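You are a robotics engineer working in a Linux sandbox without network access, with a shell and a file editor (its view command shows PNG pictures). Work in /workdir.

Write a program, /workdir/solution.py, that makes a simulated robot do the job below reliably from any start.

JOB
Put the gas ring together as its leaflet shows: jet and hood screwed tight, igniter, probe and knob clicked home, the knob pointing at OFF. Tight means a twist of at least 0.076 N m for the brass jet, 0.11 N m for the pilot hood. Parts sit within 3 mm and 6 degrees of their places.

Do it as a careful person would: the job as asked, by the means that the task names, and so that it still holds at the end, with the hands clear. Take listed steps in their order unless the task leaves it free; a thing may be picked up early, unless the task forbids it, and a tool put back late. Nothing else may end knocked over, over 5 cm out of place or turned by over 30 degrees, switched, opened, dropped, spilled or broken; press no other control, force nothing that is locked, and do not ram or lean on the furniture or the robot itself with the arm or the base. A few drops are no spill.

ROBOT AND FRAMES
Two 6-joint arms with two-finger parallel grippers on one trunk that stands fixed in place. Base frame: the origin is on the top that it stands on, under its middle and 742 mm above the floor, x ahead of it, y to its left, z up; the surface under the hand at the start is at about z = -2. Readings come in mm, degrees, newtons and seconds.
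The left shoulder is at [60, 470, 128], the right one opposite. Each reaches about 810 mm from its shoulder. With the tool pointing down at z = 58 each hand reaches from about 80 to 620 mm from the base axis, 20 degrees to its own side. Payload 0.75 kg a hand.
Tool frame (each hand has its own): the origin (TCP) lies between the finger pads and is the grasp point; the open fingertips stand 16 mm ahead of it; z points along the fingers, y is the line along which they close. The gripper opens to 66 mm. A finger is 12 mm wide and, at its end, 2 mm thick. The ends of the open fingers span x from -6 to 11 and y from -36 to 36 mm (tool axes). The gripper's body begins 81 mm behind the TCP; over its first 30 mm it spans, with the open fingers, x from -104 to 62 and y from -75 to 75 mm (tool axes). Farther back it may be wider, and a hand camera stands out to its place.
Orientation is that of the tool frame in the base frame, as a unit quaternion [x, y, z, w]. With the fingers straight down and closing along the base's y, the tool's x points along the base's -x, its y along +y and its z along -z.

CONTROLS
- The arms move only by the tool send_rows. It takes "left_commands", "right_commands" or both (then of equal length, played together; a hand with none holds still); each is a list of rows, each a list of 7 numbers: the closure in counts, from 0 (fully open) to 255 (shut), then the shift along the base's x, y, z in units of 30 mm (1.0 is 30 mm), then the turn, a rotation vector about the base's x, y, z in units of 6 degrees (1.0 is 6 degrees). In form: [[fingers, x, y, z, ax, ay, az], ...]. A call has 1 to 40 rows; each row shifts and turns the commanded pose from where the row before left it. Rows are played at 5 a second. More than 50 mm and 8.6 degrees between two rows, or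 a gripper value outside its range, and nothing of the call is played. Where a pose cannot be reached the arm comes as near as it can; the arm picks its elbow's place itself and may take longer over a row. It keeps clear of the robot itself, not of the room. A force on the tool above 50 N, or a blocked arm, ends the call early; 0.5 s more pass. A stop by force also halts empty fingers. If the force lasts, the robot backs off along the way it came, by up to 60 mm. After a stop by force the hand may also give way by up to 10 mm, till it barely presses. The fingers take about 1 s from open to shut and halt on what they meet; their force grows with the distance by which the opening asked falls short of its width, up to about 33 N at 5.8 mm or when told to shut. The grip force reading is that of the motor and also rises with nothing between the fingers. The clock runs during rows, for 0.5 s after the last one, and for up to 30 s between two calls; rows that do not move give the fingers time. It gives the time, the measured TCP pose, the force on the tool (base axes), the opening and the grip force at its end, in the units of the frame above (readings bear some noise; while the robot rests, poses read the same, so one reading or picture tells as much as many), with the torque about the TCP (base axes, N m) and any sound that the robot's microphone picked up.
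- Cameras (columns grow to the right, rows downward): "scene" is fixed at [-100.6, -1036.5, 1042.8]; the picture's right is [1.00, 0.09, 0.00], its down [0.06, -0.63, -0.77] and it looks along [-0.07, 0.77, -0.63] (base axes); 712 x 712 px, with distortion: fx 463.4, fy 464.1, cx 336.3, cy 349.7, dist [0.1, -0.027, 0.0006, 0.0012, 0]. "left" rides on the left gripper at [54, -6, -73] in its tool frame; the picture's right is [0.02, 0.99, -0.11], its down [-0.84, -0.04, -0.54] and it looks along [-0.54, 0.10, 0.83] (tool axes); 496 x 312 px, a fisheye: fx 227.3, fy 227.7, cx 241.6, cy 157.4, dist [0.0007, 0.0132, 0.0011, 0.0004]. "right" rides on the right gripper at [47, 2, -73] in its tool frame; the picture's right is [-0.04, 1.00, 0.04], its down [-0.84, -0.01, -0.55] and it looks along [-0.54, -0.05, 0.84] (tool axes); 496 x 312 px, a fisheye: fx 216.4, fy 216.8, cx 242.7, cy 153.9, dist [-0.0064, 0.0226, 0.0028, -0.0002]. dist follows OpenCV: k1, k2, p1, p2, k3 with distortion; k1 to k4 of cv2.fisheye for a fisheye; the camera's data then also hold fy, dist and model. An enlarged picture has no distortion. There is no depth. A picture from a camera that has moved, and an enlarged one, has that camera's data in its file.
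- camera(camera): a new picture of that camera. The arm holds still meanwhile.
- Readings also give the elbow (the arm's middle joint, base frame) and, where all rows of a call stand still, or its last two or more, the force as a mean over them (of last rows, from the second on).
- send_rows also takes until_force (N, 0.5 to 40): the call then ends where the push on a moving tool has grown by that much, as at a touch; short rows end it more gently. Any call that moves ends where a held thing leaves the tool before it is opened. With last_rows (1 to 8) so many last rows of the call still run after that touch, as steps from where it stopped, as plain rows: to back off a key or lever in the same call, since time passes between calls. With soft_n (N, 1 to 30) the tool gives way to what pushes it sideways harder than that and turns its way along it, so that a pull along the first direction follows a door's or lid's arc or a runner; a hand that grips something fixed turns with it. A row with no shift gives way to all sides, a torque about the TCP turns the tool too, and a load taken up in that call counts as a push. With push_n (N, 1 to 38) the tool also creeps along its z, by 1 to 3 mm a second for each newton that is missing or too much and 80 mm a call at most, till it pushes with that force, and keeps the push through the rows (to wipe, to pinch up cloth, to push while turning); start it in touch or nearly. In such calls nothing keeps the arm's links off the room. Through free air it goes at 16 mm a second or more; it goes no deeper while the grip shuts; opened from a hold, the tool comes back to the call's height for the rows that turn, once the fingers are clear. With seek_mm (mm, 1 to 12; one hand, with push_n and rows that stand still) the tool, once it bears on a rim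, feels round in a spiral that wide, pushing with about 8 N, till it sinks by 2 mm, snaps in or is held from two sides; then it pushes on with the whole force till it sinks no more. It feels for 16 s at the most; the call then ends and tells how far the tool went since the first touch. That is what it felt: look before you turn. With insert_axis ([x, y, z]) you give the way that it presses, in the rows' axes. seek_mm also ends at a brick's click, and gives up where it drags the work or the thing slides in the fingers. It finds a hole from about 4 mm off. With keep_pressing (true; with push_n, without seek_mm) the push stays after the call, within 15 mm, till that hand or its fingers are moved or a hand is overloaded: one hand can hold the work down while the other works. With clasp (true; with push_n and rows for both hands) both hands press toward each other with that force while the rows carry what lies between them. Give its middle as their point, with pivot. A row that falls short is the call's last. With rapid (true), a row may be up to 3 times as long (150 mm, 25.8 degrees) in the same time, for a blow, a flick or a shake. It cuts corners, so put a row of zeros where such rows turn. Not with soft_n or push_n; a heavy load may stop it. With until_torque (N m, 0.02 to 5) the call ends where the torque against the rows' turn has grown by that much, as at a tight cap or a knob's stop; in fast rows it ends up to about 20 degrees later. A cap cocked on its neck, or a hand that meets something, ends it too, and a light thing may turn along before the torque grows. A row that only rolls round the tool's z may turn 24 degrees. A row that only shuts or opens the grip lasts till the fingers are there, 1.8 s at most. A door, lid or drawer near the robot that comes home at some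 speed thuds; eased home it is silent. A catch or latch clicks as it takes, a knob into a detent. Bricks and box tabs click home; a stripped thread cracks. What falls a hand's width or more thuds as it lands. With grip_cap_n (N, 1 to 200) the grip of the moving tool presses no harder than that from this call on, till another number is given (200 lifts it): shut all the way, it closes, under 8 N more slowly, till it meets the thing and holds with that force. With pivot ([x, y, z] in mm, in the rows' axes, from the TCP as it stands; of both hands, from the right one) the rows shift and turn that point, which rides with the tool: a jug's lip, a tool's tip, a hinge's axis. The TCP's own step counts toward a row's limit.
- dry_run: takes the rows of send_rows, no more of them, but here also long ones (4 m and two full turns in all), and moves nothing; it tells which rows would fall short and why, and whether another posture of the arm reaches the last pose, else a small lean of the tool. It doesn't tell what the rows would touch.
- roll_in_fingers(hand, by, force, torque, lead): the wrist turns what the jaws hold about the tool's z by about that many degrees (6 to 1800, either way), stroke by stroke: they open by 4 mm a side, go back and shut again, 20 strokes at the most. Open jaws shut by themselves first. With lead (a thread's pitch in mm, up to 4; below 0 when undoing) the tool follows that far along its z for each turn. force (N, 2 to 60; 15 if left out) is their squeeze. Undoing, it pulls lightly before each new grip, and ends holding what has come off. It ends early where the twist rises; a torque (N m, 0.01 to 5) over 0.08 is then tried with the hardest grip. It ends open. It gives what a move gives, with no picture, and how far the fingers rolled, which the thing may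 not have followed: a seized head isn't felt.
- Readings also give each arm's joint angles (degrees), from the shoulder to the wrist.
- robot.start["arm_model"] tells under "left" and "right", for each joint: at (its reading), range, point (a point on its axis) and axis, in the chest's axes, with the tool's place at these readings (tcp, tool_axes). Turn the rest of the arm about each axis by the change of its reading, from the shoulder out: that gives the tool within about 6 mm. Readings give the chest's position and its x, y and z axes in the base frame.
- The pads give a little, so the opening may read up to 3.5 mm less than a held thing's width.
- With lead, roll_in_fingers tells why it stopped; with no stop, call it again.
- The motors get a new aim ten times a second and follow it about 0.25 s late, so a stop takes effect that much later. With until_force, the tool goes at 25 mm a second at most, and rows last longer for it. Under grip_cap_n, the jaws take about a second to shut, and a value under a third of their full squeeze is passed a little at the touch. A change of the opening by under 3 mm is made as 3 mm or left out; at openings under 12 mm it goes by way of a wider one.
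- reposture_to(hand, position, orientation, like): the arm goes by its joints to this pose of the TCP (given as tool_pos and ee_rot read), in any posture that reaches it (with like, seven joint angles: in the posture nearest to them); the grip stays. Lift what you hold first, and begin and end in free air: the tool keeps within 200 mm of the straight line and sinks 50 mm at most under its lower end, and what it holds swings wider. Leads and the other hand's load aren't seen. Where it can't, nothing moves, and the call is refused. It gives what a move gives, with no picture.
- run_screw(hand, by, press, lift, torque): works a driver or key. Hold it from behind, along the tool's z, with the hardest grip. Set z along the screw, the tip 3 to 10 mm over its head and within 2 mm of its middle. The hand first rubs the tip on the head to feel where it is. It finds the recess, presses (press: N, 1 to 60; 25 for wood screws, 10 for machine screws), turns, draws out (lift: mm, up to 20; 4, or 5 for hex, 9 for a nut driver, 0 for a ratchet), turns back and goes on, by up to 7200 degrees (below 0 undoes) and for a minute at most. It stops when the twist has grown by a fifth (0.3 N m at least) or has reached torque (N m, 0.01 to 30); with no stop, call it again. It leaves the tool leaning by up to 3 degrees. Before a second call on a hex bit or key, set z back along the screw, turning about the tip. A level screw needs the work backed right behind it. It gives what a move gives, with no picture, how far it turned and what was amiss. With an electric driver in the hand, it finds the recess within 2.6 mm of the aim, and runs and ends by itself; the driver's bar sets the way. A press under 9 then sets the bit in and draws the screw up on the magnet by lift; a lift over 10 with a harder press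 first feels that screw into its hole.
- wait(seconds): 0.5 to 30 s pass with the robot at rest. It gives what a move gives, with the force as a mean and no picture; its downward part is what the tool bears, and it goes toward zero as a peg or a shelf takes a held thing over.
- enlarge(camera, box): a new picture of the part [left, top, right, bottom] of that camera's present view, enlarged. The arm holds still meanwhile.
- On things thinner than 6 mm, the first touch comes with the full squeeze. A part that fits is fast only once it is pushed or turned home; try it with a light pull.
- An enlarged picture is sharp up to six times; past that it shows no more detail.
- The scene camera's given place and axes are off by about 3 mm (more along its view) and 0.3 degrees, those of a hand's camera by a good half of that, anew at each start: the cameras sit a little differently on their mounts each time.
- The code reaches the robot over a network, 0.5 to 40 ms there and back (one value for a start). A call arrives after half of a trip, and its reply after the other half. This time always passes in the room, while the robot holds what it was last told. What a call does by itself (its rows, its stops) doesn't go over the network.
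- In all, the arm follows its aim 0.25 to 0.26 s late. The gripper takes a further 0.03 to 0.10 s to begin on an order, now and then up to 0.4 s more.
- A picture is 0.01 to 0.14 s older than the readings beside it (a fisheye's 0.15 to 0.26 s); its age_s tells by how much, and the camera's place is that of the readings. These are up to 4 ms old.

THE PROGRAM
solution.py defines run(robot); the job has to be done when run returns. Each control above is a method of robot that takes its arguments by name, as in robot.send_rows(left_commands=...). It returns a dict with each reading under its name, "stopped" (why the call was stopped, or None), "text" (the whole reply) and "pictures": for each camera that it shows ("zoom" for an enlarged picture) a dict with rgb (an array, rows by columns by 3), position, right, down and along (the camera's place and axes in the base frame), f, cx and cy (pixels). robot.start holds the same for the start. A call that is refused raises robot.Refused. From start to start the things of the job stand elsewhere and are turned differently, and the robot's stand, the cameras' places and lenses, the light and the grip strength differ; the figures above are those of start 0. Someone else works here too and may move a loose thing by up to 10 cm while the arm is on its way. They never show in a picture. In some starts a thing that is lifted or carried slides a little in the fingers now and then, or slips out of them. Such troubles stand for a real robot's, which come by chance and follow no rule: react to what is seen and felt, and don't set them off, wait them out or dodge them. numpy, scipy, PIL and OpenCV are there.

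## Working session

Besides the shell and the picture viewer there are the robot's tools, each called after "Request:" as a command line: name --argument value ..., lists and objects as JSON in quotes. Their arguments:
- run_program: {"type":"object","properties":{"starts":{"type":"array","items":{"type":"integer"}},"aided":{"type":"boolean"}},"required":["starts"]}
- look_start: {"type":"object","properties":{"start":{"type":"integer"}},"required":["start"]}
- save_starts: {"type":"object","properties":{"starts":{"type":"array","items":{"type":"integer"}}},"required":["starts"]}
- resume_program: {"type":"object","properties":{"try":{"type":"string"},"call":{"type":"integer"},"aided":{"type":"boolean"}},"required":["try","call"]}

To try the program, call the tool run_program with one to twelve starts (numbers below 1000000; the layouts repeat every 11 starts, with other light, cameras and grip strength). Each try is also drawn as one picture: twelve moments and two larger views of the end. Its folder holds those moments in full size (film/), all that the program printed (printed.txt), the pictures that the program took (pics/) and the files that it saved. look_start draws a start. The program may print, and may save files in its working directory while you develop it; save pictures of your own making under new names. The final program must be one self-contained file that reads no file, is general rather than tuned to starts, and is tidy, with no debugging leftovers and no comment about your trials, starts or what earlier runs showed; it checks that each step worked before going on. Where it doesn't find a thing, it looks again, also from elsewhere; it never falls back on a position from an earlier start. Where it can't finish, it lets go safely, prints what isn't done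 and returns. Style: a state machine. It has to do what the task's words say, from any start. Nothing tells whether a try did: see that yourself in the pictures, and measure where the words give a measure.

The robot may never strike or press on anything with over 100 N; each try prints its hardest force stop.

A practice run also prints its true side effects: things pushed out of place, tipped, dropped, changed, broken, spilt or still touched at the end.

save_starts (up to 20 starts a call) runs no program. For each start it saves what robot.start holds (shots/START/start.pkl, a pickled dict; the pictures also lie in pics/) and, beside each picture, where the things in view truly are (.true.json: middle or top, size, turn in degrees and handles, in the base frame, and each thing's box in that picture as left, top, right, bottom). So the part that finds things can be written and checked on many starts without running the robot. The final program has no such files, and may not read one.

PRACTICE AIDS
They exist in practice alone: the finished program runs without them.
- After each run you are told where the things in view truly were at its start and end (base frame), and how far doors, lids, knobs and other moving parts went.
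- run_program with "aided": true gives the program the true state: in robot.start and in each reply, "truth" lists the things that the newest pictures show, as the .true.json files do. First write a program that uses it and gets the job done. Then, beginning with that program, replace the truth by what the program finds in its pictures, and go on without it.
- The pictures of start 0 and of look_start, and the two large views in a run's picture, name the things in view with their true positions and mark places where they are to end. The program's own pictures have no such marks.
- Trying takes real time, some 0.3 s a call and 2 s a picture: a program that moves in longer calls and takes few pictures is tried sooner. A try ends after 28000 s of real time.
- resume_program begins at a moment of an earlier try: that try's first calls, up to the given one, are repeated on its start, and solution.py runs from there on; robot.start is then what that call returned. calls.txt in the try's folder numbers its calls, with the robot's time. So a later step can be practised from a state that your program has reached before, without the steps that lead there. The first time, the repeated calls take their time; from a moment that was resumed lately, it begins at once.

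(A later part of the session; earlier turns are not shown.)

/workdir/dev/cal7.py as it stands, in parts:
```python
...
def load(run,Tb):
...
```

```bash
cd /workdir && cat dev/vis0.py && cat dev/fitbody.py && cat dev/fitparts.py
```

```text
from lib0 import *
from scipy.spatial import ConvexHull
inv=np.linalg.inv
def app(T,P): return np.asarray(P)@T[:3,:3].T+T[:3,3]
def se3(x): return pose(rot(x[3:]),x[:3])
def log3(T): return np.r_[T[:3,3],rvec(T[:3,:3])]
class Shape:
    def __init__(s,solid=True):
        s.P=np.zeros((0,3));s.D=np.zeros((0,3));s.limbs=np.zeros((0,9));s.solids=[];s.solid_on=solid
    def add(s,P,D):
        s.P=np.vstack([s.P,P]);s.D=np.vstack([s.D,np.broadcast_to(D,np.shape(P))])
    def line(s,a,b,n):
        a,b=np.array(a,float),np.array(b,float);t=(np.arange(n)+.7)/(n+.4)
        s.add(a+t[:,None]*(b-a),(b-a)/np.linalg.norm(b-a))
    def loop(s,C,n):
        for a,b in zip(C,np.roll(C,-1,0)): s.line(a,b,n)
    def ring(s,r,z,n,c=(0,0)):
        a=np.arange(n)*2*np.pi/n
        s.add(np.c_[c[0]+r*np.cos(a),c[1]+r*np.sin(a),z+0*a],np.c_[-np.sin(a),np.cos(a),0*a])
    def solid(s,V):
        if s.solid_on: s.solids.append(np.unique(np.round(ConvexHull(V).equations,5),axis=0))
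    def lathe(s,prof,n,c=(0,0),m=3,skip=()):
        a=np.arange(20)*2*np.pi/20
        for i,(r,z) in enumerate(prof):
            if i not in skip: s.ring(r,z,n,c)
        for k,((r0,z0),(r1,z1)) in enumerate(zip(prof,prof[1:])):
            mk=m[k] if np.ndim(m) else m
            for t in (np.arange(mk)+.5)/max(mk,1):
                for side in (-1,1): s.limbs=np.vstack([s.limbs,[c[0],c[1],z0+t*(z1-z0),r0+t*(r1-r0),(r1-r0)/(z1-z0),side,0,0,1]])
        s.solid(np.vstack([np.c_[c[0]+r*np.cos(a),c[1]+r*np.sin(a),z+0*a] for r,z in prof]))
    def prism(s,A,B,n,m):
        s.loop(A,n);s.loop(B,n)
        for a,b in zip(A,B):
            if m: s.line(a,b,m)
        s.solid(np.vstack([A,B]))
    def rod(s,a,b,r,n):
        for t in (np.arange(n)+.5)/n:
            for side in (-1,1): s.limbs=np.vstack([s.limbs,[*(a+t*(b-a)),r,0,side,*((b-a)/np.linalg.norm(b-a))]])
    def outline(s,eye):
        C,r,k,side,A=np.split(s.limbs,[3,4,5,6],axis=1)
        h=((eye-C)*A).sum(1,keepdims=True);U=eye-C-h*A;d=np.linalg.norm(U,axis=1,keepdims=True)+1e-9;U=U/d
        c=np.clip((r+k*h)/d,-1,1);N=c*U+side*np.sqrt(1-c*c)*np.cross(A,U)
        return np.vstack([s.P,C+r*N]),np.vstack([s.D,A+k*N]),np.r_[np.ones(len(s.P),bool),abs(c[:,0])<.9]
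    def hides(s,eye,P,grow=-0.08):
        out=np.zeros(len(P),bool)
        for E in s.solids:
            a=E[:,:3]@eye+E[:,3]-grow;b=(P-eye)@E[:,:3].T
            t=-a/np.where(abs(b)<1e-9,1e-9,b)
            out|=np.where(b<0,t,0).max(1)<np.where(b>=0,t,1).min(1).clip(None,1)
        return out
def rect(a,b,z,c=(0,0),yaw=0):
    return np.array([[a,b,0],[-a,b,0],[-a,-b,0],[a,-b,0]],float)@rz(yaw).T+[c[0],c[1],z]
class Pic:
    def __init__(s,p):
        s.rgb=p['rgb'];s.f=p['f'];s.c=np.array([p['cx'],p['cy']]);s.T=campose(p)
        s.sm=cv2.GaussianBlur(s.rgb.astype(np.float32)+25,(0,0),0.8);s.lab=np.log(s.sm)
    def proj(s,X): return s.f*X[...,:2]/np.maximum(X[...,2:],1e-3)+s.c
    def samples(s,T,shape,hide=None):
        eye=inv(T)[:3,3];P,D,ok=shape.outline(eye)
        X=app(T,P);u=s.proj(X);t=s.proj(app(T,P+.01*D))-u;l=np.linalg.norm(t,axis=1)+1e-12;t/=l[:,None]
        ok&=(X[:,2]>10)&(u>3).all(1)&(u<s.rgb.shape[0]-4).all(1)&(l*X[:,2]/s.f>.002)
        ok[ok]=~shape.hides(eye,P[ok])
        if hide is not None: ok[ok]=~hide(X[ok])
        return np.flatnonzero(ok),P[ok],u[ok],np.c_[-t[ok,1],t[ok,0]]
    def edges(s,u,n,R):
        k=np.arange(-R-2,R+3);t=np.c_[n[:,1],-n[:,0]]
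        g=0
        for j in (-2,-1,0,1,2):
            m=(u[:,None]+k[None,:,None]*n[:,None]+j*t[:,None]).astype(np.float32)
            g=g+cv2.remap(s.sm,m[...,0],m[...,1],cv2.INTER_LINEAR,borderMode=cv2.BORDER_REPLICATE)/5
        rel=np.linalg.norm(np.log(g[:,3:-1]/g[:,1:-3]),axis=2)
        g=np.linalg.norm(g[:,2:]-g[:,:-2],axis=2)
        a,b,c=g[:,:-2],g[:,1:-1],g[:,2:]
        peak=(b>a)&(b>=c)
        pos=k[2:-2]+np.where(peak,.5*(a-c)/np.minimum(a-2*b+c,-1e-9),0)
        return pos,peak*rel**2/(rel**2+.15**2)*(rel>.05)
    def jac(s,T,P,n):
        X=app(T,P);g=np.c_[n,-(n*X[:,:2]).sum(1)/X[:,2]]*s.f/X[:,2:]@T[:3,:3]
        return np.c_[g,np.cross(P,g)]
    def fit(s,T0,shape,C,R=12,hide=None,T=None):
        T=T0 if T is None else T;Ci=inv(C)
        for R,sig in ((R,(R/2,R/2,R/3,R/3,R/4)),(max(4,R//2),(2.5,2,1.5,1.5,1.2)),(3,(1,.8,.7,.6))):
            idx,P,u,n=s.samples(T,shape,hide)
            if len(P)<5: return T,0,None
            pos,w=s.edges(u,n,R)
            for sg in sig:
                d=pos-((s.proj(app(T,P))-u)*n).sum(1)[:,None]
                p=w*np.exp(-.5*(d/sg)**2);tot=p.sum(1);e=(p*d).sum(1)/(tot+1e-9);W=tot/(tot+.15)
                J=s.jac(T,P,n);H=J.T@(J*W[:,None])/sg**2
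                T=T@se3(np.linalg.solve(H+Ci,J.T@(W*e)/sg**2-Ci@log3(inv(T0)@T)))
        k=p.argmax(1);r=np.arange(len(k))
        return T,W.mean(),(idx,u+n*pos[r,k][:,None],n,W)
    def maps(s,step):
        im=cv2.resize(s.lab,None,fx=1/step,fy=1/step,interpolation=cv2.INTER_AREA) if 0 else s.lab
        gx,gy=cv2.Sobel(im,cv2.CV_32F,1,0)/4,cv2.Sobel(im,cv2.CV_32F,0,1)/4
        a,b,m=(gx*gx-gy*gy).sum(2),2*(gx*gy).sum(2),(gx*gx+gy*gy).sum(2)
        out=[]
        for k in range(12):
            e=np.maximum((a*np.cos(k*np.pi/6)+b*np.sin(k*np.pi/6))/(m+1e-9),0)**3*m/(m+.12**2)
            e=cv2.dilate(e.astype(np.float32),np.ones((step+1,step+1)))[::step,::step]
            out.append(cv2.GaussianBlur(e,(0,0),.7))
        return np.array(out)
    def search(s,Ts,shape,R,step=4,hide=None):
        r=int(R/step);M=np.pad(s.maps(step),((0,0),(r+1,r+1),(r+1,r+1)));best=(-1,None)
        for T in Ts:
            idx,P,u,n=s.samples(T,shape,hide);acc=np.zeros((2*r+1,2*r+1),np.float32)
            if len(P)<5: continue
            for (x,y),k in zip(np.round(u/step).astype(int)+1,np.round(np.arctan2(n[:,1],n[:,0])*12/np.pi).astype(int)%12):
                acc+=M[k,y:y+2*r+1,x:x+2*r+1]
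            y,x=np.unravel_index(acc.argmax(),acc.shape);v=acc.max()/(len(P)+10)
            if v>best[0]:
                a=np.r_[(u.mean(0)-s.c)/s.f,1];b=a+np.r_[(x-r)*step/s.f,(y-r)*step/s.f,0]
                best=(v,pose(rot(np.cross(a,b)/np.linalg.norm(a)/np.linalg.norm(b)))@T)
        return best
    def draw(s,T,shape,hide=None,im=None,k=2,col=(0,255,255)):
        if im is None: im=cv2.resize((255*(s.rgb/255)**.6).astype(np.uint8),None,fx=k,fy=k,interpolation=cv2.INTER_CUBIC)
        idx,P,u,n=s.samples(T,shape,hide);t=np.c_[n[:,1],-n[:,0]]
        for a,b in zip((u+.5)*k-.5-2*t,(u+.5)*k-.5+2*t):
            cv2.line(im,tuple(np.round(a*16).astype(int)),tuple(np.round(b*16).astype(int)),col,1,cv2.LINE_AA,4)
        return im
def sheet(ims,cols,out='/workdir/pics/m.png',size=None):
    if size: ims=[cv2.resize(i,(size,size*i.shape[0]//i.shape[1]),interpolation=cv2.INTER_AREA) for i in ims]
    ims=list(ims)+[np.zeros_like(ims[0])]*(-len(ims)%cols)
    cv2.imwrite(out,np.vstack([np.hstack(ims[i:i+cols]) for i in range(0,len(ims),cols)])[...,::-1])
def bundle(make,par,free,views,iters=3,verbose=True):
    """views: dicts with pic,T,hide,C,T0"""
    par=dict(par)
    for it in range(iters):
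        sh=make(par,True);n=len(free);H=np.eye(n)*.3;g=np.zeros(n)
        alts=[make({**par,k:par[k]+1e-3},False) for k in free];rms=[]
        for v in views:
            pic=v['pic'];v['T'],v['score'],m=pic.fit(v['T0'],sh,v['C'],v.get('R',6),v['hide'],v['T'])
            if m is None: continue
            T=v['T'];eye=inv(T)[:3,3]
            sg=v.get('sg',1.5)
            idx,P,u,nn=pic.samples(T,sh,v['hide']);pos,w=pic.edges(u,nn,int(3*sg+1))
            p=w*np.exp(-.5*(pos/sg)**2);tot=p.sum(1);e=pos[np.arange(len(p)),p.argmax(1)];W=tot/(tot+.15)
            J=pic.jac(T,P,nn)
            Jp=np.array([(J[:,:3]*(a.outline(eye)[0][idx]-P)).sum(1)/1e-3 for a in alts]).T
            Ci=inv(v['C'])
            A=inv(J.T@(J*W[:,None])+Ci);B=Jp.T@(J*W[:,None]);b=J.T@(W*e)-Ci@log3(inv(v['T0'])@T)
            H+=Jp.T@(Jp*W[:,None])-B@A@B.T;g+=Jp.T@(W*e)-B@A@b
            rms.append(np.sqrt((W*e*e).sum()/W.sum()))
        d=np.linalg.solve(H,g)
        for k,x in zip(free,d): par[k]=round(float(par[k]+x),3)
    if verbose: print('rms %.2f score %.2f'%(np.mean(rms),np.mean([v['score'] for v in views])),{k:round(par[k],2) for k in free})
    return par
def finger_hide(mount,width):
    sh=Shape()
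    for sd in (-1,1):
        y=width/2
        sh.solid(np.array([[x,sd*(y+t),z] for x,t,z in [(-7,0,17),(12,0,17),(-7,4,17),(12,4,17),(-22,0,-60),(22,0,-60),(-22,38,-60),(22,38,-60)]]))
    return lambda X: sh.hides(mount[:3,3],app(mount,X),1.5)
from vis0 import *
np.set_printoptions(precision=2,suppress=True,linewidth=200)
def body(p,solid=True):
    s=Shape(solid);g=type('P',(),p);z=g.z
    s.lathe([(g.pr,z),(g.pr,z+g.ph-g.pc),(g.pr2,z+g.ph)],48,m=0)
    s.prism(rect(g.b,g.b,z+g.ph),rect(g.b,g.b,z+g.bh-g.bc),6,1);s.loop(rect(g.b2,g.b2,z+g.bh),6)
    s.solid(np.vstack([rect(g.b,g.b,z+g.bh-g.bc),rect(g.b2,g.b2,z+g.bh)]))
    s.lathe([(g.sr,z+g.bh),(g.sr,z+g.sh-.7),(g.sr2,z+g.sh)],10,m=(2,0),skip=(1,))
    for x in (-1,1):
        c=(x*g.ux,-g.uy);s.lathe([(g.ur,z+g.ph),(g.ur,z+g.uh)],20,c,m=2);s.ring(g.ui,z+g.uh,10,c);s.ring(g.ui2,z+g.uh-.05,0,c)
    for a in (45,135,225,315):
        c=g.kr*rz(a)[:2,0]
        s.prism(rect(g.ka,g.kb,z,c,a),rect(g.ka,g.kb,z+g.kh,c,a),5,4);s.loop(rect(g.kai,g.kbi,z+g.kh,c,a),0)
    c=(g.nx,g.ny)
    s.lathe([(g.nr,z),(g.nr,z+g.nh)],24,c,m=0)
    s.lathe([(g.mr,z+g.nh),(g.mr,z+g.mh-1),(g.mr2,z+g.mh)],10,c,m=(3,0),skip=(1,))
    A=np.array([[g.nx+g.lw,g.l0,z],[g.nx+g.lw,g.l1,z],[g.nx-g.lw,g.l1,z],[g.nx-g.lw,g.l0,z]])
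    s.line(A[0],A[1],6);s.line(A[2],A[3],6);s.line(A[1],A[2],1);s.line(A[3],A[0],1)
    cx=(g.x0+g.x1)/2;hx=(g.x1-g.x0)/2
    A=rect(hx-g.ez,g.hy-g.ez,z-g.ez,(cx,0))
    for a,b in zip(A,np.roll(A,-1,0)): s.rod(a,b,g.ez,14)
    s.solid(np.vstack([rect(hx-g.ez,g.hy-g.ez,z-.01,(cx,0)),rect(hx,g.hy,z-g.ez,(cx,0)),rect(hx,g.hy,5,(cx,0))]))
    return s
par=dict(z=32,pr=38,pr2=37.5,ph=4,b=12.5,b2=11.5,bh=12,bc=1,sr=3.5,sr2=3,sh=20,ux=21,uy=21,ur=6.3,uh=12,ui=4.2,ui2=3,kr=96,ka=11.5,kb=8,kh=17,kai=8.5,kbi=5.5,nx=131,ny=-18,nr=13.5,nh=3,mr=4,mr2=3,mh=17,lw=1.5,l0=1,l1=21,x0=-94,x1=166,hy=96,ez=1)
par.update({'pr': 38.64, 'pr2': 37.5, 'ph': 5, 'b': 11.6, 'b2': 10.6, 'bh': 13.4,'bc':1.5, 'sr': 3.39, 'sr2': 2.5, 'sh': 21.42, 'ux': 21.08, 'uy': 21.06, 'ur': 6.39, 'uh': 14.37, 'ui': 4.12, 'ka': 11.18, 'kb': 8.49, 'kh': 15.71, 'kai': 8.8, 'kbi': 6.1, 'nx': 122.96, 'ny': -17.96, 'nr': 12.51, 'nh': 3.5, 'mr': 3.49, 'mr2': 2.46, 'mh': 14.87, 'lw': 1.36, 'l0': 0.43, 'l1': 20.92, 'x0': -93.95, 'x1': 156.69, 'hy': 93.91, 'ez': 3,'pc':1.5,'kaj':7.4,'kbj':4.8,'kc':1.2,'uc':1.2})
par={k:v*100/96 for k,v in par.items()};par['z']=32
if __name__=='__main__':
    d=pickle.load(open('/workdir/runs/004_start0/left.pkl','rb'))
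    Tb=pose(rz(-174),(250,175,-2))@pose(p=(-35,-7,0))
    views=[];sh=body(par)
    for e in d['log']:
        if e['kind']!='pic' or e['tag'] not in('body','burner','spindle'): continue
        pic=Pic(e['pic']);Tt=pose(Rot.from_quat(e['r']['left_ee_rot']).as_matrix(),e['r']['left_tool_pos']);mount=inv(Tt)@pic.T
        if pic.f>1000: continue
        hide=finger_hide(mount,66);T0=inv(pic.T)@Tb
        sc,T=pic.search([pose(rz(a),(0,0,z))@T0 for a in (-4,-2,0,2,4) for z in (-10,0,10)],sh,70,4,hide)
        C=np.diag([20,20,20,.2,.2,.2])**2
        T,s2,m=pic.fit(T0,sh,C,12,hide,T)
        views.append(dict(pic=pic,T=T,T0=T0,C=C,hide=hide,e=e))
    free=[k for k in par if k not in('z','kr','ui2')]
    for sg in (3,2,1.5,1,.8):
        for v in views: v['sg']=sg;v['R']=8 if sg>1 else 4
        par=bundle(body,par,free,views,4,sg<1)
    print(np.array([v['score'] for v in views]))
    sh=body(par)
    sheet([views[i]['pic'].draw(views[i]['T'],sh,views[i]['hide']) for i in (5,9,19,22)],2,size=800)
    pickle.dump((par,[(v['e'],v['T']) for v in views]),open('/workdir/dev/body.pkl','wb'))
from vis0 import *
import sys
np.set_printoptions(precision=2,suppress=True,linewidth=200)
def mk(f):
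    def make(p,solid=True):
        s=Shape(solid);f(s,type('P',(),p));return s
    return make
@mk
def head(s,g):
    s.lathe([(g.r,g.z0),(g.r,g.h1),(g.r2,g.h)],32,m=(4,0))
    for k in range(12): s.ring(g.dr,g.h+.01,6,g.dR*rz(30*k+g.da)[:2,0])
@mk
def hood(s,g): s.lathe([(g.r0,0),(g.r,g.h1),(g.r2,g.h)],32,m=(3,0))
@mk
def jet(s,g): s.lathe([(g.r0,0),(g.r,g.h1),(g.r2,g.h)],32,m=(3,0))
@mk
def knob(s,g):
    s.lathe([(g.r0,0),(g.r,g.h)],40,m=5)
    for y in (-1,1): s.line([g.a,y*g.w,g.h2],[g.r-.5,y*g.w,g.h2],6)
@mk
def pin(s,g):
    s.lathe([(g.r0,0),(g.r0,g.z1)],12,m=3);s.lathe([(g.r,g.z1),(g.r,g.z2),(g.r2,g.z3)],20,m=(12,2),skip=(1,));s.lathe([(g.r3,g.z3),(g.r4,g.h)],8,m=4)
@mk
def collar(s,g):
    s.prism(rect(g.a,g.a,0),rect(g.a,g.a,g.h),8,6);s.loop(rect(g.b,g.b,g.h),8)
@mk
def dish(s,g):
    s.ring(g.r,g.h,60);s.ring(g.r1,g.h,60);s.ring(g.r2,g.h2,40);s.ring(g.r3,g.h2,40)
@mk
def cross(s,g):
    for a in (0,90,180,270):
        c=g.R*rz(a)[:2,0]
        s.lathe([(g.r1,g.z0),(g.r1,g.z1)],20,c,m=1);s.lathe([(g.r2,g.z1),(g.r2,g.z2),(g.r3,g.z3)],16,c,m=(2,0))
    s.lathe([(g.r4,g.z0),(g.r4,g.z4)],20,m=0,skip=(0,));s.lathe([(g.r5,g.z4),(g.r5,g.z5)],16,m=3);s.lathe([(g.r6,g.z5),(g.r6,g.h-1),(g.r7,g.h)],8,m=(2,0),skip=(1,))
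@mk
def support(s,g):
    s.prism(rect(g.a,g.b,18),rect(g.a,g.b,g.z1),0,14)
    prof=[(g.a,g.z1),(g.a,g.h-g.c),(g.a-g.c2,g.h),(-g.l,g.h),(-g.l,g.z2),(-g.a,g.z1)]
    A=np.array([(x,g.b,z) for x,z in prof]);B=A*[1,-1,1]
    for k,n in enumerate((3,1,12,2,10,0)):
        s.line(A[k],A[(k+1)%6],n);s.line(B[k],B[(k+1)%6],n)
        if k in(1,2,3,4): s.line(A[k],B[k],3)
    s.solid(np.vstack([A,B]))
M=dict(head=(head,dict(r=14.1,z0=0,h1=14.3,r2=12.2,h=17.8,dr=1,dR=8,da=0),(426.6,228.5,-.5),129),hood=(hood,dict(r0=11,r=11,h1=11,r2=8.4,h=14),(456,181,-1.5),0),
jet=(jet,dict(r0=8.7,r=8.6,h1=12,r2=5.9,h=15),(214,-37,-1.5),0),knob=(knob,dict(r0=17,r=15.5,h=20,h2=21,a=4,w=1.3),(494,41,-1.5),-114+90),
igniter=(pin,dict(r0=2.8,z1=6.5,r=5.8,z2=37,r2=3.5,z3=42,r3=1.8,r4=1.1,h=54),(401,-210,6),0),probe=(pin,dict(r0=2.8,z1=6.5,r=5.8,z2=37,r2=3.5,z3=42,r3=1.8,r4=1.1,h=54),(464,-195,6),0),
collar=(collar,dict(a=16.8,b=13.5,h=37.3),(467,501,-1.5),-120),dish=(dish,dict(r=77.3,r1=74.5,h=22.4,r2=43.8,r3=41,h2=9.4),(295.5,437,.5),0),
cross=(cross,dict(R=38.2,r1=12.5,z0=9.1,z1=16.9,r2=7.3,z2=23.8,r3=6.05,z3=25.4,r4=16.7,z4=18,r5=8.26,z5=36.3,r6=2.66,r7=1.8,h=43),(440,371,3),-86),
support=(support,dict(a=7.4,b=4.6,z1=71,h=87,c=4,c2=3.5,l=48.5,z2=80),(343+20*.276,-123-20*.961,6),-74))
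if __name__=='__main__':
    o=pickle.load(open('v7.pkl','rb'));ims=[]
    for name in sys.argv[1:] or M:
        make,par,p,yaw=M[name];W=pose(rz(yaw),p);views=[]
        for v in o[name]:
            views.append(dict(pic=Pic(v['p']),hide=finger_hide(inv(v['tool'])@v['cam'],66),cam=v['cam']))
        for rep in range(2):
            for v in views:
                v['T0']=inv(v['cam'])@W;v['C']=np.diag([1,1,1,.02 if name=='support' else .003,.02 if name=='support' else .003,.02])**2
                sh=make(par);v['T']=v['pic'].search([v['T0']],sh,24,3,v['hide'])[1]
            for sg in (1.5,1,1,.8):
                for v in views: v['sg']=sg;v['R']=8 if sg>1 else 4
                par=bundle(make,par,[k for k in par if (name,k) not in (('dish','h'),('head','h'),('cross','z5'),('support','h'))],views,2,sg==1 and rep==1)
            P=np.array([(v['cam']@v['T'])[:3,3] for v in views]);W[:3,3]=np.median(P,0)
        print('   ',name,W[:3,3]-p,P.std(0))
        v=views[1];ims.append(v['pic'].draw(v['T'],make(par),v['hide']))
    sheet(ims,5,size=380)
```

View /workdir/start0/pics/000_scene.png

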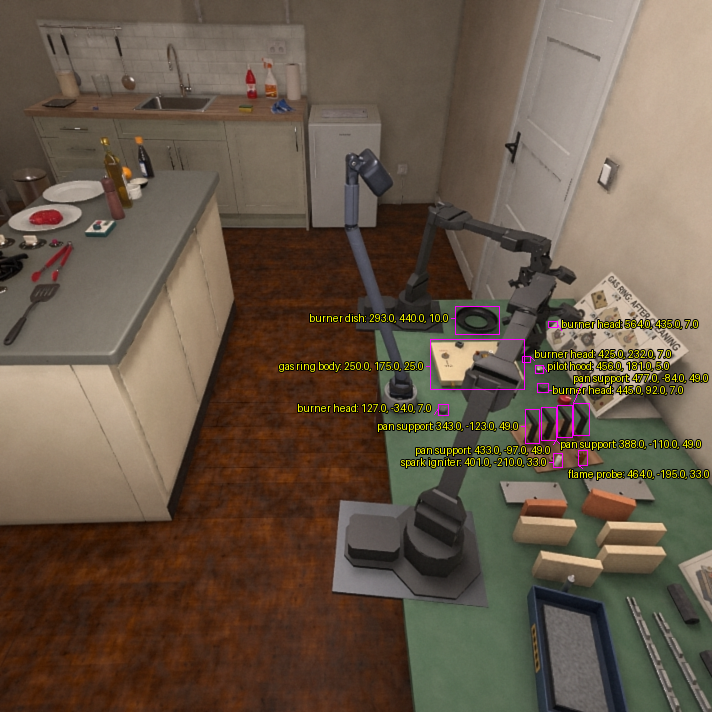

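```bash
cd /workdir && cat dev/cal7.py dev/fitfinger.py solution.py; ls shots/0 shots/0/pics runs/007_start0 | head -50; python3 -c "
import pickle
d=pickle.load(open('shots/0/start.pkl','rb'))
for k,v in d.items():
    if k=='pictures':
        for c,p in v.items(): print(c,{a:(b if a!='rgb' else b.shape) for a,b in p.items()})
    else: print(k,v)
"
```

```text
from kin2 import *
from fitbody import body
bpar=pickle.load(open('/workdir/dev/body.pkl','rb'))[0]
def load(run,Tb):
    out={}
    for h in ('left','right'):
        d=pickle.load(open(f'/workdir/runs/{run}/{h}.pkl','rb'));kin=Kin(d['start']['arm_model'][h]);sh=body(bpar);V=[]
        for e in d['log']:
            if e['kind']!='pic': continue
            pic=e['P']=Pic(e['pic']);Tt=pose(Rot.from_quat(e['r'][h+'_ee_rot']).as_matrix(),e['r'][h+'_tool_pos']);mount=inv(Tt)@pic.T
            e['mount']=mount;e['w']=e['r'][h+'_width']
            if e['tag']!='body': continue
            hide=finger_hide(mount,66);T0=inv(pic.T)@Tb
            sc,T=pic.search([pose(rz(a),(0,0,z))@T0 for a in (-4,-2,0,2,4) for z in (-10,0,10)],sh,70,4,hide)
            T,s2,m=pic.fit(T0,sh,np.diag([20,20,20,.2,.2,.2])**2,12,hide,T);V.append((e,T))
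        D,mount=prep(V,kin,h)
        cam=lambda x,q:kin.fk(q+np.radians(x[:6]))@mount@se3(np.r_[x[6:9],np.radians(x[9:12])])
        def res(x):
            B=Tb@pose(rz(x[15]),x[12:15])
            return np.r_[np.ravel([log3(inv(B)@cam(x,d['qr'])@d['T'])*[1,1,1,170,170,170] for d in D]),x[:6]*.1,x[6:9]*.2,x[9:12]*1.5,x[12:]*(.5 if h=='left' else 100)]
        r=least_squares(res,np.zeros(16));x=r.x;print(h,x,r.fun[:-16].reshape(-1,6).std(0));Tb=Tb@pose(rz(x[15]),x[12:15])
        for e in d['log']:
            if e['kind']!='pic': continue
            q=kin.ik(e['P'].T@inv(mount),np.radians(np.array(e['r'][h+'_joint angles'])[J6]))
            out.setdefault(e['tag'],[]).append(dict(p=e['pic'],cam=cam(x,q),tool=kin.fk(q+np.radians(x[:6])),w=e['w']))
    return out
if __name__=='__main__':
    o=load('007_start0',pose(rz(-174),(250,175,-2))@pose(p=(-32.6,-7.5,0)))
    pickle.dump(o,open('v7.pkl','wb'))
    g=lambda v:(255*(v['p']['rgb']/255)**.55).astype(np.uint8)
    sheet([g(v) for v in o['gripper']+[o['finger'][i] for i in (0,5,11)]+[o['cross'][-1],o['knob'][1],o['support'][3]]],3,size=440)
from vis0 import *
from scipy.optimize import least_squares
np.set_printoptions(precision=2,suppress=True,linewidth=200)
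o=pickle.load(open('v7.pkl','rb'))
def fingers(x,w):
    s=Shape()
    for sd in (-1,1):
        m=lambda p:np.array([p[0],sd*(w/2+p[1]),p[2]])
        a=(x[0],x[1],x[2]);b=(x[3],x[1],x[2])
        s.line(m(a),m((x[4],x[5],-25)),20);s.line(m(b),m((x[6],x[7],-25)),20);s.line(m(a),m(b),6);s.line(m((x[0],x[8],x[2])),m((x[0]+(x[4]-x[0])*31/41,x[9],-15)),16)
    return s
x=np.array([9.5,0,16,-3.5,24,3.5,-20,3.5,2,18,0]);V=[o['finger'][i] for i in (0,1,2,3,4,5,6,13,14)]
for v in V: v['pic']=Pic(v['p']);v['T']=inv(v['cam'])@v['tool']
for sg in (6,4,3,2,1.5,1,1):
    M=[]
    for v in V:
        idx,P,u,n=v['pic'].samples(v['T']@pose(p=(0,x[10],0)),fingers(x,v['w']));pos,w=v['pic'].edges(u,n,int(3*sg));p=w*np.exp(-.5*(pos/sg)**2)
        M.append((idx,u+n*pos[np.arange(len(p)),p.argmax(1)][:,None],n,np.sqrt(p.sum(1)/(p.sum(1)+.15))))
    f=lambda x:np.concatenate([((v['pic'].proj(app(v['T']@pose(p=(0,x[10],0)),fingers(x,v['w']).P[i]))-u)*n).sum(1)*W for v,(i,u,n,W) in zip(V,M)])
    r=least_squares(f,x,loss='soft_l1');x=r.x
print(x,r.fun.std())
ims=[v['pic'].draw(v['T']@pose(p=(0,x[10],0)),fingers(x,v['w'])) for v in (V[0],V[4])]
a=cv2.imread('../pics/m2.png')[...,::-1]
sheet([a[:,i*380:i*380+380] for i in range(3)]+ims,5,size=380)
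import sys; sys.path.insert(0,'/workdir/dev')
from lib0 import *
def look(a,p,yaw,tilt,dist,h,tag,side=0,safe=150):
    R=rz(yaw)@ry(tilt)@rx(side)@DOWN
    Rc=R@a.mount[:3,:3]
    c=np.array(p)-Rc[:,2]*dist
    T=pose(Rc,c)@np.linalg.inv(a.mount)
    q=a.kin.ik(T,a.q())
    if np.abs(a.kin.fk(q)-T).max()>1 or q[2]<np.radians(25): print('skip',tag,yaw,tilt);return
    z=max(safe,T[2,3])
    U=a.cmd.copy();U[2,3]=max(z,U[2,3]);a.go(U,still=0)
    U=T.copy();U[2,3]=z;a.go(U,still=0)
    a.go(T,still=2)
    return a.zoom(0,0,h,tag)
def run(robot):
    L=Arm(robot,'left');R=Arm(robot,'right')
    R.go(pose(DOWN,(290,-300,260)))
    B=(265,177,30)
    for yaw,tilt,dist,side in [(0,30,300,0),(-45,-15,240,0),(-90,25,260,10),(-180,10,240,0),(-135,20,260,0),(-45,10,240,20),(-45,10,240,-20),(45,0,240,0),(90,10,240,0),(0,-30,300,0),(-70,-25,330,0),(-20,0,130,0)]:
        look(L,B,yaw,tilt,dist,0.65,'body',side)
    look(L,(205,170,30),-90,0,135,1.1,'finger')
    for g in (60,120,160,200,230,255,0):
        L.g=g;L.play([L.cmd],still=2);L.zoom(0,0,1.1,'finger');L.zoom(0,0,.45,'finger');print(g,L.last['left_width'],L.last['left_finger_force'],L.last['time'])
    for name,p,h in [('head',(425,232,7),.2),('hood',(456,181,5),.2),('cross',(438,374,25),.45),('collar',(467,501,17),.25),('dish',(293,440,10),.7)]:
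        for yaw,tilt in ((-40,0),(0,-25),(30,25),(-50,-25)):
            look(L,p,yaw,tilt,200 if tilt<0 else 170,h,name)
    for yaw,tilt in ((-45,0),(-20,-20),(-60,-20),(-45,15)):
        look(L,(492,42,10),yaw,tilt,190,.22,'knob')
    look(L,(438,374,25),-50,-40,260,.3,'cross')
    L.go(pose(DOWN,L.cmd[:3,3]+[0,0,100]),step=15)
    L.go(pose(DOWN,(300,480,250)))
    for yaw,tilt,dist,side in [(90,-15,300,0),(70,-25,350,0),(110,-20,330,0),(50,-20,330,0),(90,-30,420,0),(90,-5,330,0),(90,-25,250,0),(130,-15,380,-15),(40,-15,380,20)]:
        look(R,B,yaw,tilt,dist,0.5,'body',side,170)
    for name,p,h in [('jet',(214,-37,6),.2),('support',(343,-123,55),.4),('igniter',(401,-210,33),.25),('probe',(464,-195,33),.25)]:
        for yaw,tilt in ((90,0),(50,-25),(10,0),(20,-35),(60,30)):
            look(R,p,yaw,tilt,200,h,name,0,170)
    look(R,(410,-150,10),40,20,300,.6,'rack')
    R.go(pose(rz(90)@ry(-45)@DOWN,(300,-150,300)))
    for i,(roll) in enumerate((0,90,180)):
        L.g=0 if i<2 else 200
        L.go(pose(rz(roll-90)@DOWN,(300,130,190)),still=2);R.zoom(0,0,.6,'gripper');L.zoom(0,0,.6,'none')
    L.save();R.save()
runs/007_start0:
calls.txt
film
film.png
left.pkl
pics
printed.txt
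right.pkl
solution.py

shots/0:
pics
start.pkl

shots/0/pics:
000_left.json
000_left.png
000_left.true.json
000_right.json
000_right.png
000_right.true.json
000_scene.json
000_scene.png
000_scene.true.json
stopped None
text time: 0.0
left_tool_pos: [359.4, 214.0, 223.3]
left_ee_rot: [-0.001, 1.0, 0.004, -0.004]
left_ft_force: [0.2, -0.3, -0.2]
left_ft_torque: [0.0, -0.06, 0.0]
left_width: 66.0
left_finger_force: 0.1
left_joint angles: [40.5, 7.2, 0.0, 81.9, 0.0, 91.7, 40.6]
left_elbow: [133.2, 407.0, 418.1]
right_tool_pos: [286.7, -44.6, 264.0]
right_ee_rot: [-0.001, 1.0, -0.006, -0.003]
right_ft_force: [-0.4, -0.9, -0.7]
right_ft_torque: [0.02, -0.02, 0.01]
right_width: 66.0
right_finger_force: 0.0
right_joint angles: [61.9, 30.9, 0.0, 37.8, 0.0, 112.2, 61.8]
right_elbow: [156.8, -289.0, 355.0]
chest position: [-0.0, 0.1, 128.1]
chest axes: [[1.0, 0.0005, 0.0], [-0.0005, 1.0, 0.0], [0.0, 0.0, 1.0]]
time 0.0
left_tool_pos [359.4, 214.0, 223.3]
left_ee_rot [-0.001, 1.0, 0.004, -0.004]
left_ft_force [0.2, -0.3, -0.2]
left_ft_torque [0.0, -0.06, 0.0]
left_width 66.0
left_finger_force 0.1
left_joint angles [40.5, 7.2, 0.0, 81.9, 0.0, 91.7, 40.6]
left_elbow [133.2, 407.0, 418.1]
right_tool_pos [286.7, -44.6, 264.0]
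right_ee_rot [-0.001, 1.0, -0.006, -0.003]
right_ft_force [-0.4, -0.9, -0.7]
right_ft_torque [0.02, -0.02, 0.01]
right_width 66.0
right_finger_force 0.0
right_joint angles [61.9, 30.9, 0.0, 37.8, 0.0, 112.2, 61.8]
right_elbow [156.8, -289.0, 355.0]
chest position [-0.0, 0.1, 128.1]
chest axes [[1.0, 0.0005, 0.0], [-0.0005, 1.0, 0.0], [0.0, 0.0, 1.0]]
scene {'position': array([ -100.6, -1036.5,  1042.8]), 'right': array([0.996 , 0.0889, 0.    ]), 'down': array([ 0.0564, -0.6317, -0.7732]), 'along': array([-0.0687,  0.7701, -0.6342]), 'f': 463.4, 'cx': 336.3, 'cy': 349.7, 'fy': 464.1, 'dist': array([ 0.1   , -0.027 ,  0.0006,  0.0012,  0.    ]), 'model': 'radial', 'age_s': 0.054, 'rgb': (712, 712, 3)}
right {'position': array([240. , -41.8, 337.8]), 'right': array([ 0.0322,  0.9983, -0.0499]), 'down': array([ 8.426e-01, -2.000e-04,  5.386e-01]), 'along': array([ 0.5376, -0.0594, -0.8411]), 'f': 216.4, 'cx': 242.7, 'cy': 153.9, 'fy': 216.8, 'dist': array([-0.0064,  0.0226,  0.0028, -0.0002]), 'model': 'fisheye', 'age_s': 0.186, 'rgb': (312, 496, 3)}
left {'position': array([305.6, 206.5, 297.1]), 'right': array([-0.027 ,  0.993 ,  0.1152]), 'down': array([ 0.8454, -0.0388,  0.5326]), 'along': array([ 0.5334,  0.1117, -0.8385]), 'f': 227.3, 'cx': 241.6, 'cy': 157.4, 'fy': 227.7, 'dist': array([0.0007, 0.0132, 0.0011, 0.0004]), 'model': 'fisheye', 'age_s': 0.204, 'rgb': (312, 496, 3)}
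arm_model {'left': {'at': [40.55, 7.2, 0.0, 81.87, -0.05, 91.69, 40.56], 'range': [[-175.0, 175.0], [-104.0, 70.0], [0.0, 0.0], [2.0, 178.0], [-175.0, 175.0], [-105.0, 126.0], [-175.0, 175.0]], 'point': [[60.0, 470.0, -48.0], [60.0, 470.0, 0.0], [60.0, 470.0, 0.0], [133.5, 407.1, 290.2], [285.4, 277.1, 293.4], [361.4, 212.1, 295.1], [360.4, 213.1, 190.3]], 'axis': [[0.0, 0.0, -1.0], [0.6501, 0.7599, 0.0], [0.0, 0.0, 0.0], [0.6501, 0.7599, 0.0], [-0.7598, 0.65, -0.0162], [0.6501, 0.7599, 0.0008], [0.0096, -0.0093, 0.9999]], 'slides': [False, False, False, False, False, False, False], 'tcp': [359.6, 214.0, 95.3], 'tool_axes': [[-1.0, -0.001, 0.0088], [-0.0009, 1.0, 0.0093], [-0.0088, 0.0093, -0.9999]]}, 'right': {'at': [61.92, 30.94, 0.0, 37.75, 0.03, 112.17, 61.79], 'range': [[-175.0, 175.0], [-104.0, 70.0], [0.0, 0.0], [2.0, 178.0], [-175.0, 175.0], [-105.0, 126.0], [-175.0, 175.0]], 'point': [[60.0, -470.0, -48.0], [60.0, -470.0, 0.0], [60.0, -470.0, 0.0], [156.6, -288.9, 226.7], [244.4, -124.5, 299.4], [288.2, -42.3, 335.7], [287.4, -43.6, 231.0]], 'axis': [[0.0, 0.0, 1.0], [-0.8823, 0.4707, 0.0], [0.0, 0.0, 0.0], [-0.8823, 0.4707, 0.0], [0.4386, 0.822, 0.3634], [-0.8824, 0.4706, 0.0005], [-0.0076, -0.0131, -0.9999]], 'slides': [False, False, False, False, False, False, False], 'tcp': [286.8, -44.9, 136.0], 'tool_axes': [[-1.0, -0.0016, 0.0068], [-0.0017, 0.9999, -0.0131], [-0.0068, -0.0131, -0.9999]]}}
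```

```bash
cd /workdir && python3 -c "
import json,glob
for s in range(11):
    seen={}
    for f in sorted(glob.glob(f'shots/{s}/pics/*.true.json')):
        d=json.load(open(f))
        d=d if isinstance(d,list) else d.get('things',d)
        for t in d:
            key=(t['name'],tuple(round(x) for x in t.get('centre',t.get('middle',[0]))))
            seen[key]=t
    print('START',s)
    print('; '.join('%s %s y%s'%(k[0].split()[-1],k[1],round(t.get('yaw',0))) for k,t in sorted(seen.items())))
"
```

```text
START 0
collar (467, 501, 17) y-120; jet (214, -37, 6) y117; cross (438, 374, 20) y-86; dish (293, 440, 10) y9; head (127, -34, 7) y-96; head (425, 232, 7) y129; head (445, 92, 7) y-91; head (564, 435, 7) y26; probe (464, -195, 33) y-4; body (250, 175, 25) y-174; support (343, -123, 49) y-74; support (388, -110, 49) y-74; support (433, -97, 49) y-74; support (477, -84, 49) y-74; hood (456, 181, 5) y-119; igniter (401, -210, 33) y-13
START 1
collar (411, 597, 11) y152; jet (112, 16, -1) y-18; cross (517, 574, 14) y-82; dish (226, 563, 3) y110; head (256, -25, 1) y-100; head (338, 244, 1) y8; head (361, 310, 1) y82; head (442, 387, 1) y19; probe (446, -85, 30) y-90; body (115, 240, 20) y8; support (333, 1, 45) y-90; support (382, 1, 45) y-90; support (431, 2, 45) y-90; support (480, 2, 45) y-90; hood (389, 406, -1) y-10; igniter (368, -85, 30) y-90
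START 2
collar (240, 343, 9) y47; jet (204, -133, -2) y15; cross (506, 434, 12) y135; dish (302, 493, 2) y61; head (407, 153, -1) y-64; head (432, 267, -1) y100; head (490, 278, -1) y-155; head (494, 178, -1) y-50; probe (443, -198, 25) y78; body (246, 96, 18) y87; support (331, -142, 42) y-90; support (378, -142, 42) y-90; support (425, -141, 42) y-90; support (472, -141, 42) y-90; hood (86, 33, -3) y-137; igniter (364, -224, 27) y-90
START 3
collar (483, 529, 14) y162; jet (179, -31, 2) y47; cross (447, 420, 17) y-104; dish (254, 463, 6) y70; head (112, -73, 4) y59; head (416, 243, 4) y58; head (428, 325, 4) y-95; head (473, 53, 4) y10; probe (413, -143, 30) y-142; body (217, 177, 23) y84; support (291, -116, 47) y21; support (338, -86, 47) y-80; support (385, -77, 47) y-80; support (433, -69, 47) y-80; hood (375, 167, 2) y68; igniter (331, -157, 30) y19
START 4
collar (520, 469, 14) y-158; jet (166, -84, 2) y-79; cross (426, 399, 17) y-88; dish (256, 448, 6) y19; head (161, -172, 4) y-19; head (438, 230, 4) y-98; head (455, 162, 4) y-74; head (466, 64, 4) y-97; probe (368, -196, 30) y70; body (224, 129, 22) y169; support (270, -82, 47) y-93; support (318, -85, 47) y-93; support (366, -87, 47) y-93; support (415, -89, 47) y-93; hood (451, 304, 2) y-42; igniter (300, -169, 32) y-93
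START 5
collar (437, 369, 14) y107; jet (184, 91, 3) y22; cross (545, 429, 17) y164; dish (234, 389, 6) y-106; head (143, -88, 4) y148; head (226, -138, 4) y-145; head (476, 78, 4) y-73; head (486, 235, 4) y-164; probe (419, -189, 29) y46; body (327, 125, 22) y-85; support (329, -121, 46) y-97; support (375, -127, 46) y-97; support (421, -133, 46) y-97; support (466, -139, 46) y-97; hood (137, 1, 2) y98; igniter (369, -184, 29) y153
START 6
collar (522, 411, 17) y34; jet (137, -43, 6) y33; cross (467, 280, 20) y-96; dish (316, 347, 10) y170; head (499, 195, 7) y74; head (503, -34, 7) y2; head (514, 146, 7) y-84; head (518, 36, 7) y-76; probe (408, -250, 33) y156; body (318, 59, 26) y-103; support (302, -182, 50) y-93; support (349, -185, 50) y-93; support (396, -187, 50) y-93; support (443, -189, 50) y-93; hood (212, -187, 5) y120; igniter (324, -289, 33) y-66
START 7
collar (414, 455, 15) y95; jet (201, -187, 3) y173; cross (479, 385, 18) y-97; dish (248, 400, 7) y-80; head (132, -285, 5) y-55; head (437, 203, 5) y-101; head (457, 58, 5) y-75; head (479, 168, 5) y-51; probe (423, -215, 31) y-34; body (232, 142, 24) y-96; support (295, -139, 48) y-92; support (343, -141, 48) y-92; support (391, -143, 48) y-92; support (439, -145, 48) y-92; hood (491, -225, 3) y93; igniter (325, -225, 33) y-92
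START 8
collar (552, 465, 12) y19; jet (197, -87, 0) y-170; cross (446, 357, 14) y-82; dish (253, 372, 4) y-88; head (148, -99, 1) y-82; head (425, 175, 1) y-69; head (497, 260, 1) y97; head (538, -157, 1) y-70; probe (406, -242, 30) y-83; body (231, 63, 20) y-178; support (284, -171, 45) y-83; support (333, -165, 45) y-83; support (381, -159, 45) y-83; support (429, -153, 45) y-83; hood (408, -12, -1) y-152; igniter (310, -242, 28) y104
START 9
collar (183, 349, 15) y-82; jet (164, -11, 3) y1; cross (486, 438, 18) y111; dish (327, 363, 7) y17; head (195, -152, 5) y118; head (345, -34, 5) y-95; head (460, 332, 5) y81; head (594, 433, 5) y-86; probe (352, -185, 31) y29; body (241, 151, 23) y-175; support (305, -130, 48) y-87; support (353, -127, 48) y-87; support (401, -124, 48) y-87; support (449, -122, 48) y-87; hood (433, 153, 3) y126; igniter (405, -202, 31) y88
START 10
collar (419, 510, 18) y-154; jet (122, 42, 6) y51; cross (438, 369, 21) y-70; dish (269, 420, 10) y-20; head (395, 447, 8) y-82; head (461, 190, 8) y-112; head (473, 270, 8) y-102; head (505, 115, 8) y-103; probe (382, -146, 35) y-131; body (307, 137, 27) y-83; support (352, -82, 53) y-88; support (402, -81, 53) y-88; support (451, -79, 53) y-88; support (501, -77, 53) y-88; hood (179, -296, 6) y77; igniter (452, -155, 35) y-48
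```

```bash
cd /workdir && cat dev/id2.py; cat runs/006_start0/solution.py; python3 -c "
import pickle,numpy as np
np.set_printoptions(precision=2,suppress=True,linewidth=200)
for s in range(0,20,3):
    d=pickle.load(open(f'shots/{s}/start.pkl','rb'))
    for h in ('left','right'):
        m=d['arm_model'][h];P=np.array(m['point'])
        print(s,h,P[1],d['chest position'],np.linalg.norm(P[3]-P[1]).round(2),np.linalg.norm(P[5]-P[3]).round(2),np.linalg.norm(m['tcp']-P[5]).round(2),d[h+'_tool_pos'],d[h+'_ee_rot'],d[h+'_ft_force'])
"
```

```text
from kin2 import *
import sys
for run in ('006_start0','006_start4'):
  for h in ('left','right'):
    d=pickle.load(open(f'/workdir/runs/{run}/{h}.pkl','rb'));kin=Kin(d['start']['arm_model'][h])
    rows=[]
    for e in d['log']:
        if 'tag' not in e: continue
        r=e['r'];q=np.radians(np.array(r[h+'_joint angles'])[J6]);qc=kin.ik(e['cmd'],q)
        Tt=pose(Rot.from_quat(r[h+'_ee_rot']).as_matrix(),r[h+'_tool_pos'])
        rows.append(dict(tag=e['tag'],q=q,qc=qc,T=Tt,cmd=e['cmd'],F=np.array(r[h+'_ft_force']),M=np.array(r[h+'_ft_torque']),J=kin.fk(q,True)[1],g=grav(kin,q),t=r['time']))
    print(run,h,'fk-read',np.std([(kin.fk(r['q'])-r['T'])[:3,3] for r in rows],0))
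    if run=='006_start4' and h=='left':
        for r in rows[29:58]: print(r['t'],np.degrees(r['qc']-r['q']),(r['cmd']-r['T'])[:3,3].round(1),r['F'],r['M'])
    A=[];b=[]
    for r in rows:
        if r['tag'][0]!='pm': continue
        Ji=np.degrees(inv(r['J']));R=r['T'][:3,:3]
        A.append(np.c_[Ji[:,:3],Ji[:,3:]@R/57.3,np.diag(r['g']),np.diag(r['tag'][2]),np.diag(r['tag'][2]*abs(r['g']))[:,1]]);b.append(np.degrees(r['qc']-r['q']))
    A=np.vstack(A);b=np.hstack(b);x=np.linalg.solve(A.T@A+1e-2*np.eye(A.shape[1]),A.T@b)
    print(' off',x[:6],'g',x[6:12],'db',x[12:],'res',(A@x-b).reshape(-1,6).std(0))
import sys; sys.path.insert(0,'/workdir/dev')
from lib0 import *
def run(robot):
    L=Arm(robot,'left');R=Arm(robot,'right')
    R.go(pose(DOWN,(290,-350,260)))
    rng=np.random.default_rng(0)
    for a,p in ((L,(280,180,170)),(L,(330,420,130)),(R,(300,-100,200))):
        T=pose(rz(-40 if a is L else 50)@DOWN,p)
        a.last=robot.reposture_to(hand=a.h,position=list(map(float,p)),orientation=Rot.from_matrix(T[:3,:3]).as_quat().tolist());a.cmd=T
        #print(a.last['text'][:130].replace('\n',' '),a.last[a.h+'_tool_pos'])
        q0=a.kin.ik(T,a.q())
        for x in [0,2]+list(np.arange(1.75,-1.3,-.25))+list(np.arange(-1,2.1,.25)):
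            a.play([a.kin.fk(q0+np.radians(x))],still=0);a.log[-1]['tag']=('tri',p)
    for a,sg in ((L,1),(R,-1)):
        for i in range(22):
            az=rng.uniform(0,70);r=rng.uniform(300,480)
            T=pose(rz(-sg*az)@ry(rng.uniform(-35,15))@rz(rng.uniform(-80,80))@DOWN,(60+r*np.cos(np.radians(az)),sg*(470-r*np.sin(np.radians(az))),rng.uniform(170,260)))
            if T[0,3]>420: T[0,3]=420
            a.go(T,step=45,still=0);q0=a.kin.ik(T,a.q());a.log[-1]['tag']=('go',i)
            s=rng.choice([-1,1],6)
            for k in (1,-1):
                a.play([a.kin.fk(q0+np.radians(x*s*k)) for x in (1.5,2.5,2.5,1,0)],still=0);a.log[-1]['tag']=('pm',i,-s*k)
        a.go(pose(DOWN,(330,sg*420,250)))
    L.save();R.save()
0 left [ 60. 470.   0.] [-0.0, 0.1, 128.1] 305.9 299.98 199.82 [359.4, 214.0, 223.3] [-0.001, 1.0, 0.004, -0.004] [0.2, -0.3, -0.2]
0 right [  60. -470.    0.] [-0.0, 0.1, 128.1] 305.81 300.02 199.72 [286.7, -44.6, 264.0] [-0.001, 1.0, -0.006, -0.003] [-0.4, -0.9, -0.7]
3 left [ 60. 470.   0.] [0.0, 0.0, 128.0] 305.91 299.95 199.81 [349.8, 230.4, 243.5] [0.0, 1.0, 0.003, -0.004] [0.6, -0.4, 0.0]
3 right [  60. -470.    0.] [0.0, 0.0, 128.0] 305.92 299.98 199.73 [351.8, -42.8, 218.2] [0.0, 1.0, -0.007, -0.004] [-0.2, 1.0, -0.7]
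6 left [ 60. 470.   0.] [-0.2, 0.0, 128.2] 305.92 300.0 199.72 [338.5, 106.2, 221.7] [0.0, 1.0, 0.005, -0.004] [-0.3, 0.4, -0.3]
6 right [  60. -470.    0.] [-0.2, 0.0, 128.2] 305.92 300.0 199.72 [312.9, -166.6, 269.3] [0.0, 1.0, -0.005, -0.005] [0.7, 0.7, 0.0]
9 left [ 60. 470.   0.] [0.3, -0.0, 128.0] 305.84 300.0 199.72 [282.4, 214.7, 288.8] [-0.001, 1.0, 0.005, -0.004] [1.3, -0.4, -0.8]
9 right [  60. -470.    0.] [0.3, -0.0, 128.0] 305.83 300.02 199.72 [290.1, -9.3, 220.3] [-0.001, 1.0, -0.006, -0.003] [-0.6, -0.9, -1.2]
12 left [ 60. 470.   0.] [0.0, 0.1, 127.9] 305.87 299.99 199.71 [301.0, 376.9, 240.7] [0.0, 1.0, 0.001, -0.004] [0.8, 0.1, 0.8]
12 right [  60. -470.    0.] [0.0, 0.1, 127.9] 305.9 300.08 199.72 [395.3, -469.9, 204.0] [-0.002, 1.0, -0.001, -0.006] [0.5, -0.2, 0.6]
15 left [ 60. 470.   0.] [0.0, -0.1, 128.0] 305.93 300.02 199.71 [377.7, 271.7, 220.5] [0.0, 1.0, 0.004, -0.004] [-0.2, -0.2, 0.6]
15 right [  60. -470.    0.] [0.0, -0.1, 128.0] 305.93 299.97 199.72 [339.8, -101.0, 219.6] [0.0, 1.0, -0.005, -0.003] [-0.4, 0.2, 0.1]
18 left [ 60. 470.   0.] [0.1, 0.1, 128.0] 305.85 300.04 199.72 [326.7, 137.9, 257.0] [0.0, 1.0, 0.005, -0.003] [0.3, -0.6, -0.3]
18 right [  60. -470.    0.] [0.1, 0.1, 128.0] 305.85 300.0 199.71 [396.4, -470.5, 252.3] [0.0, 1.0, 0.002, -0.003] [-0.3, 0.0, 0.2]
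```

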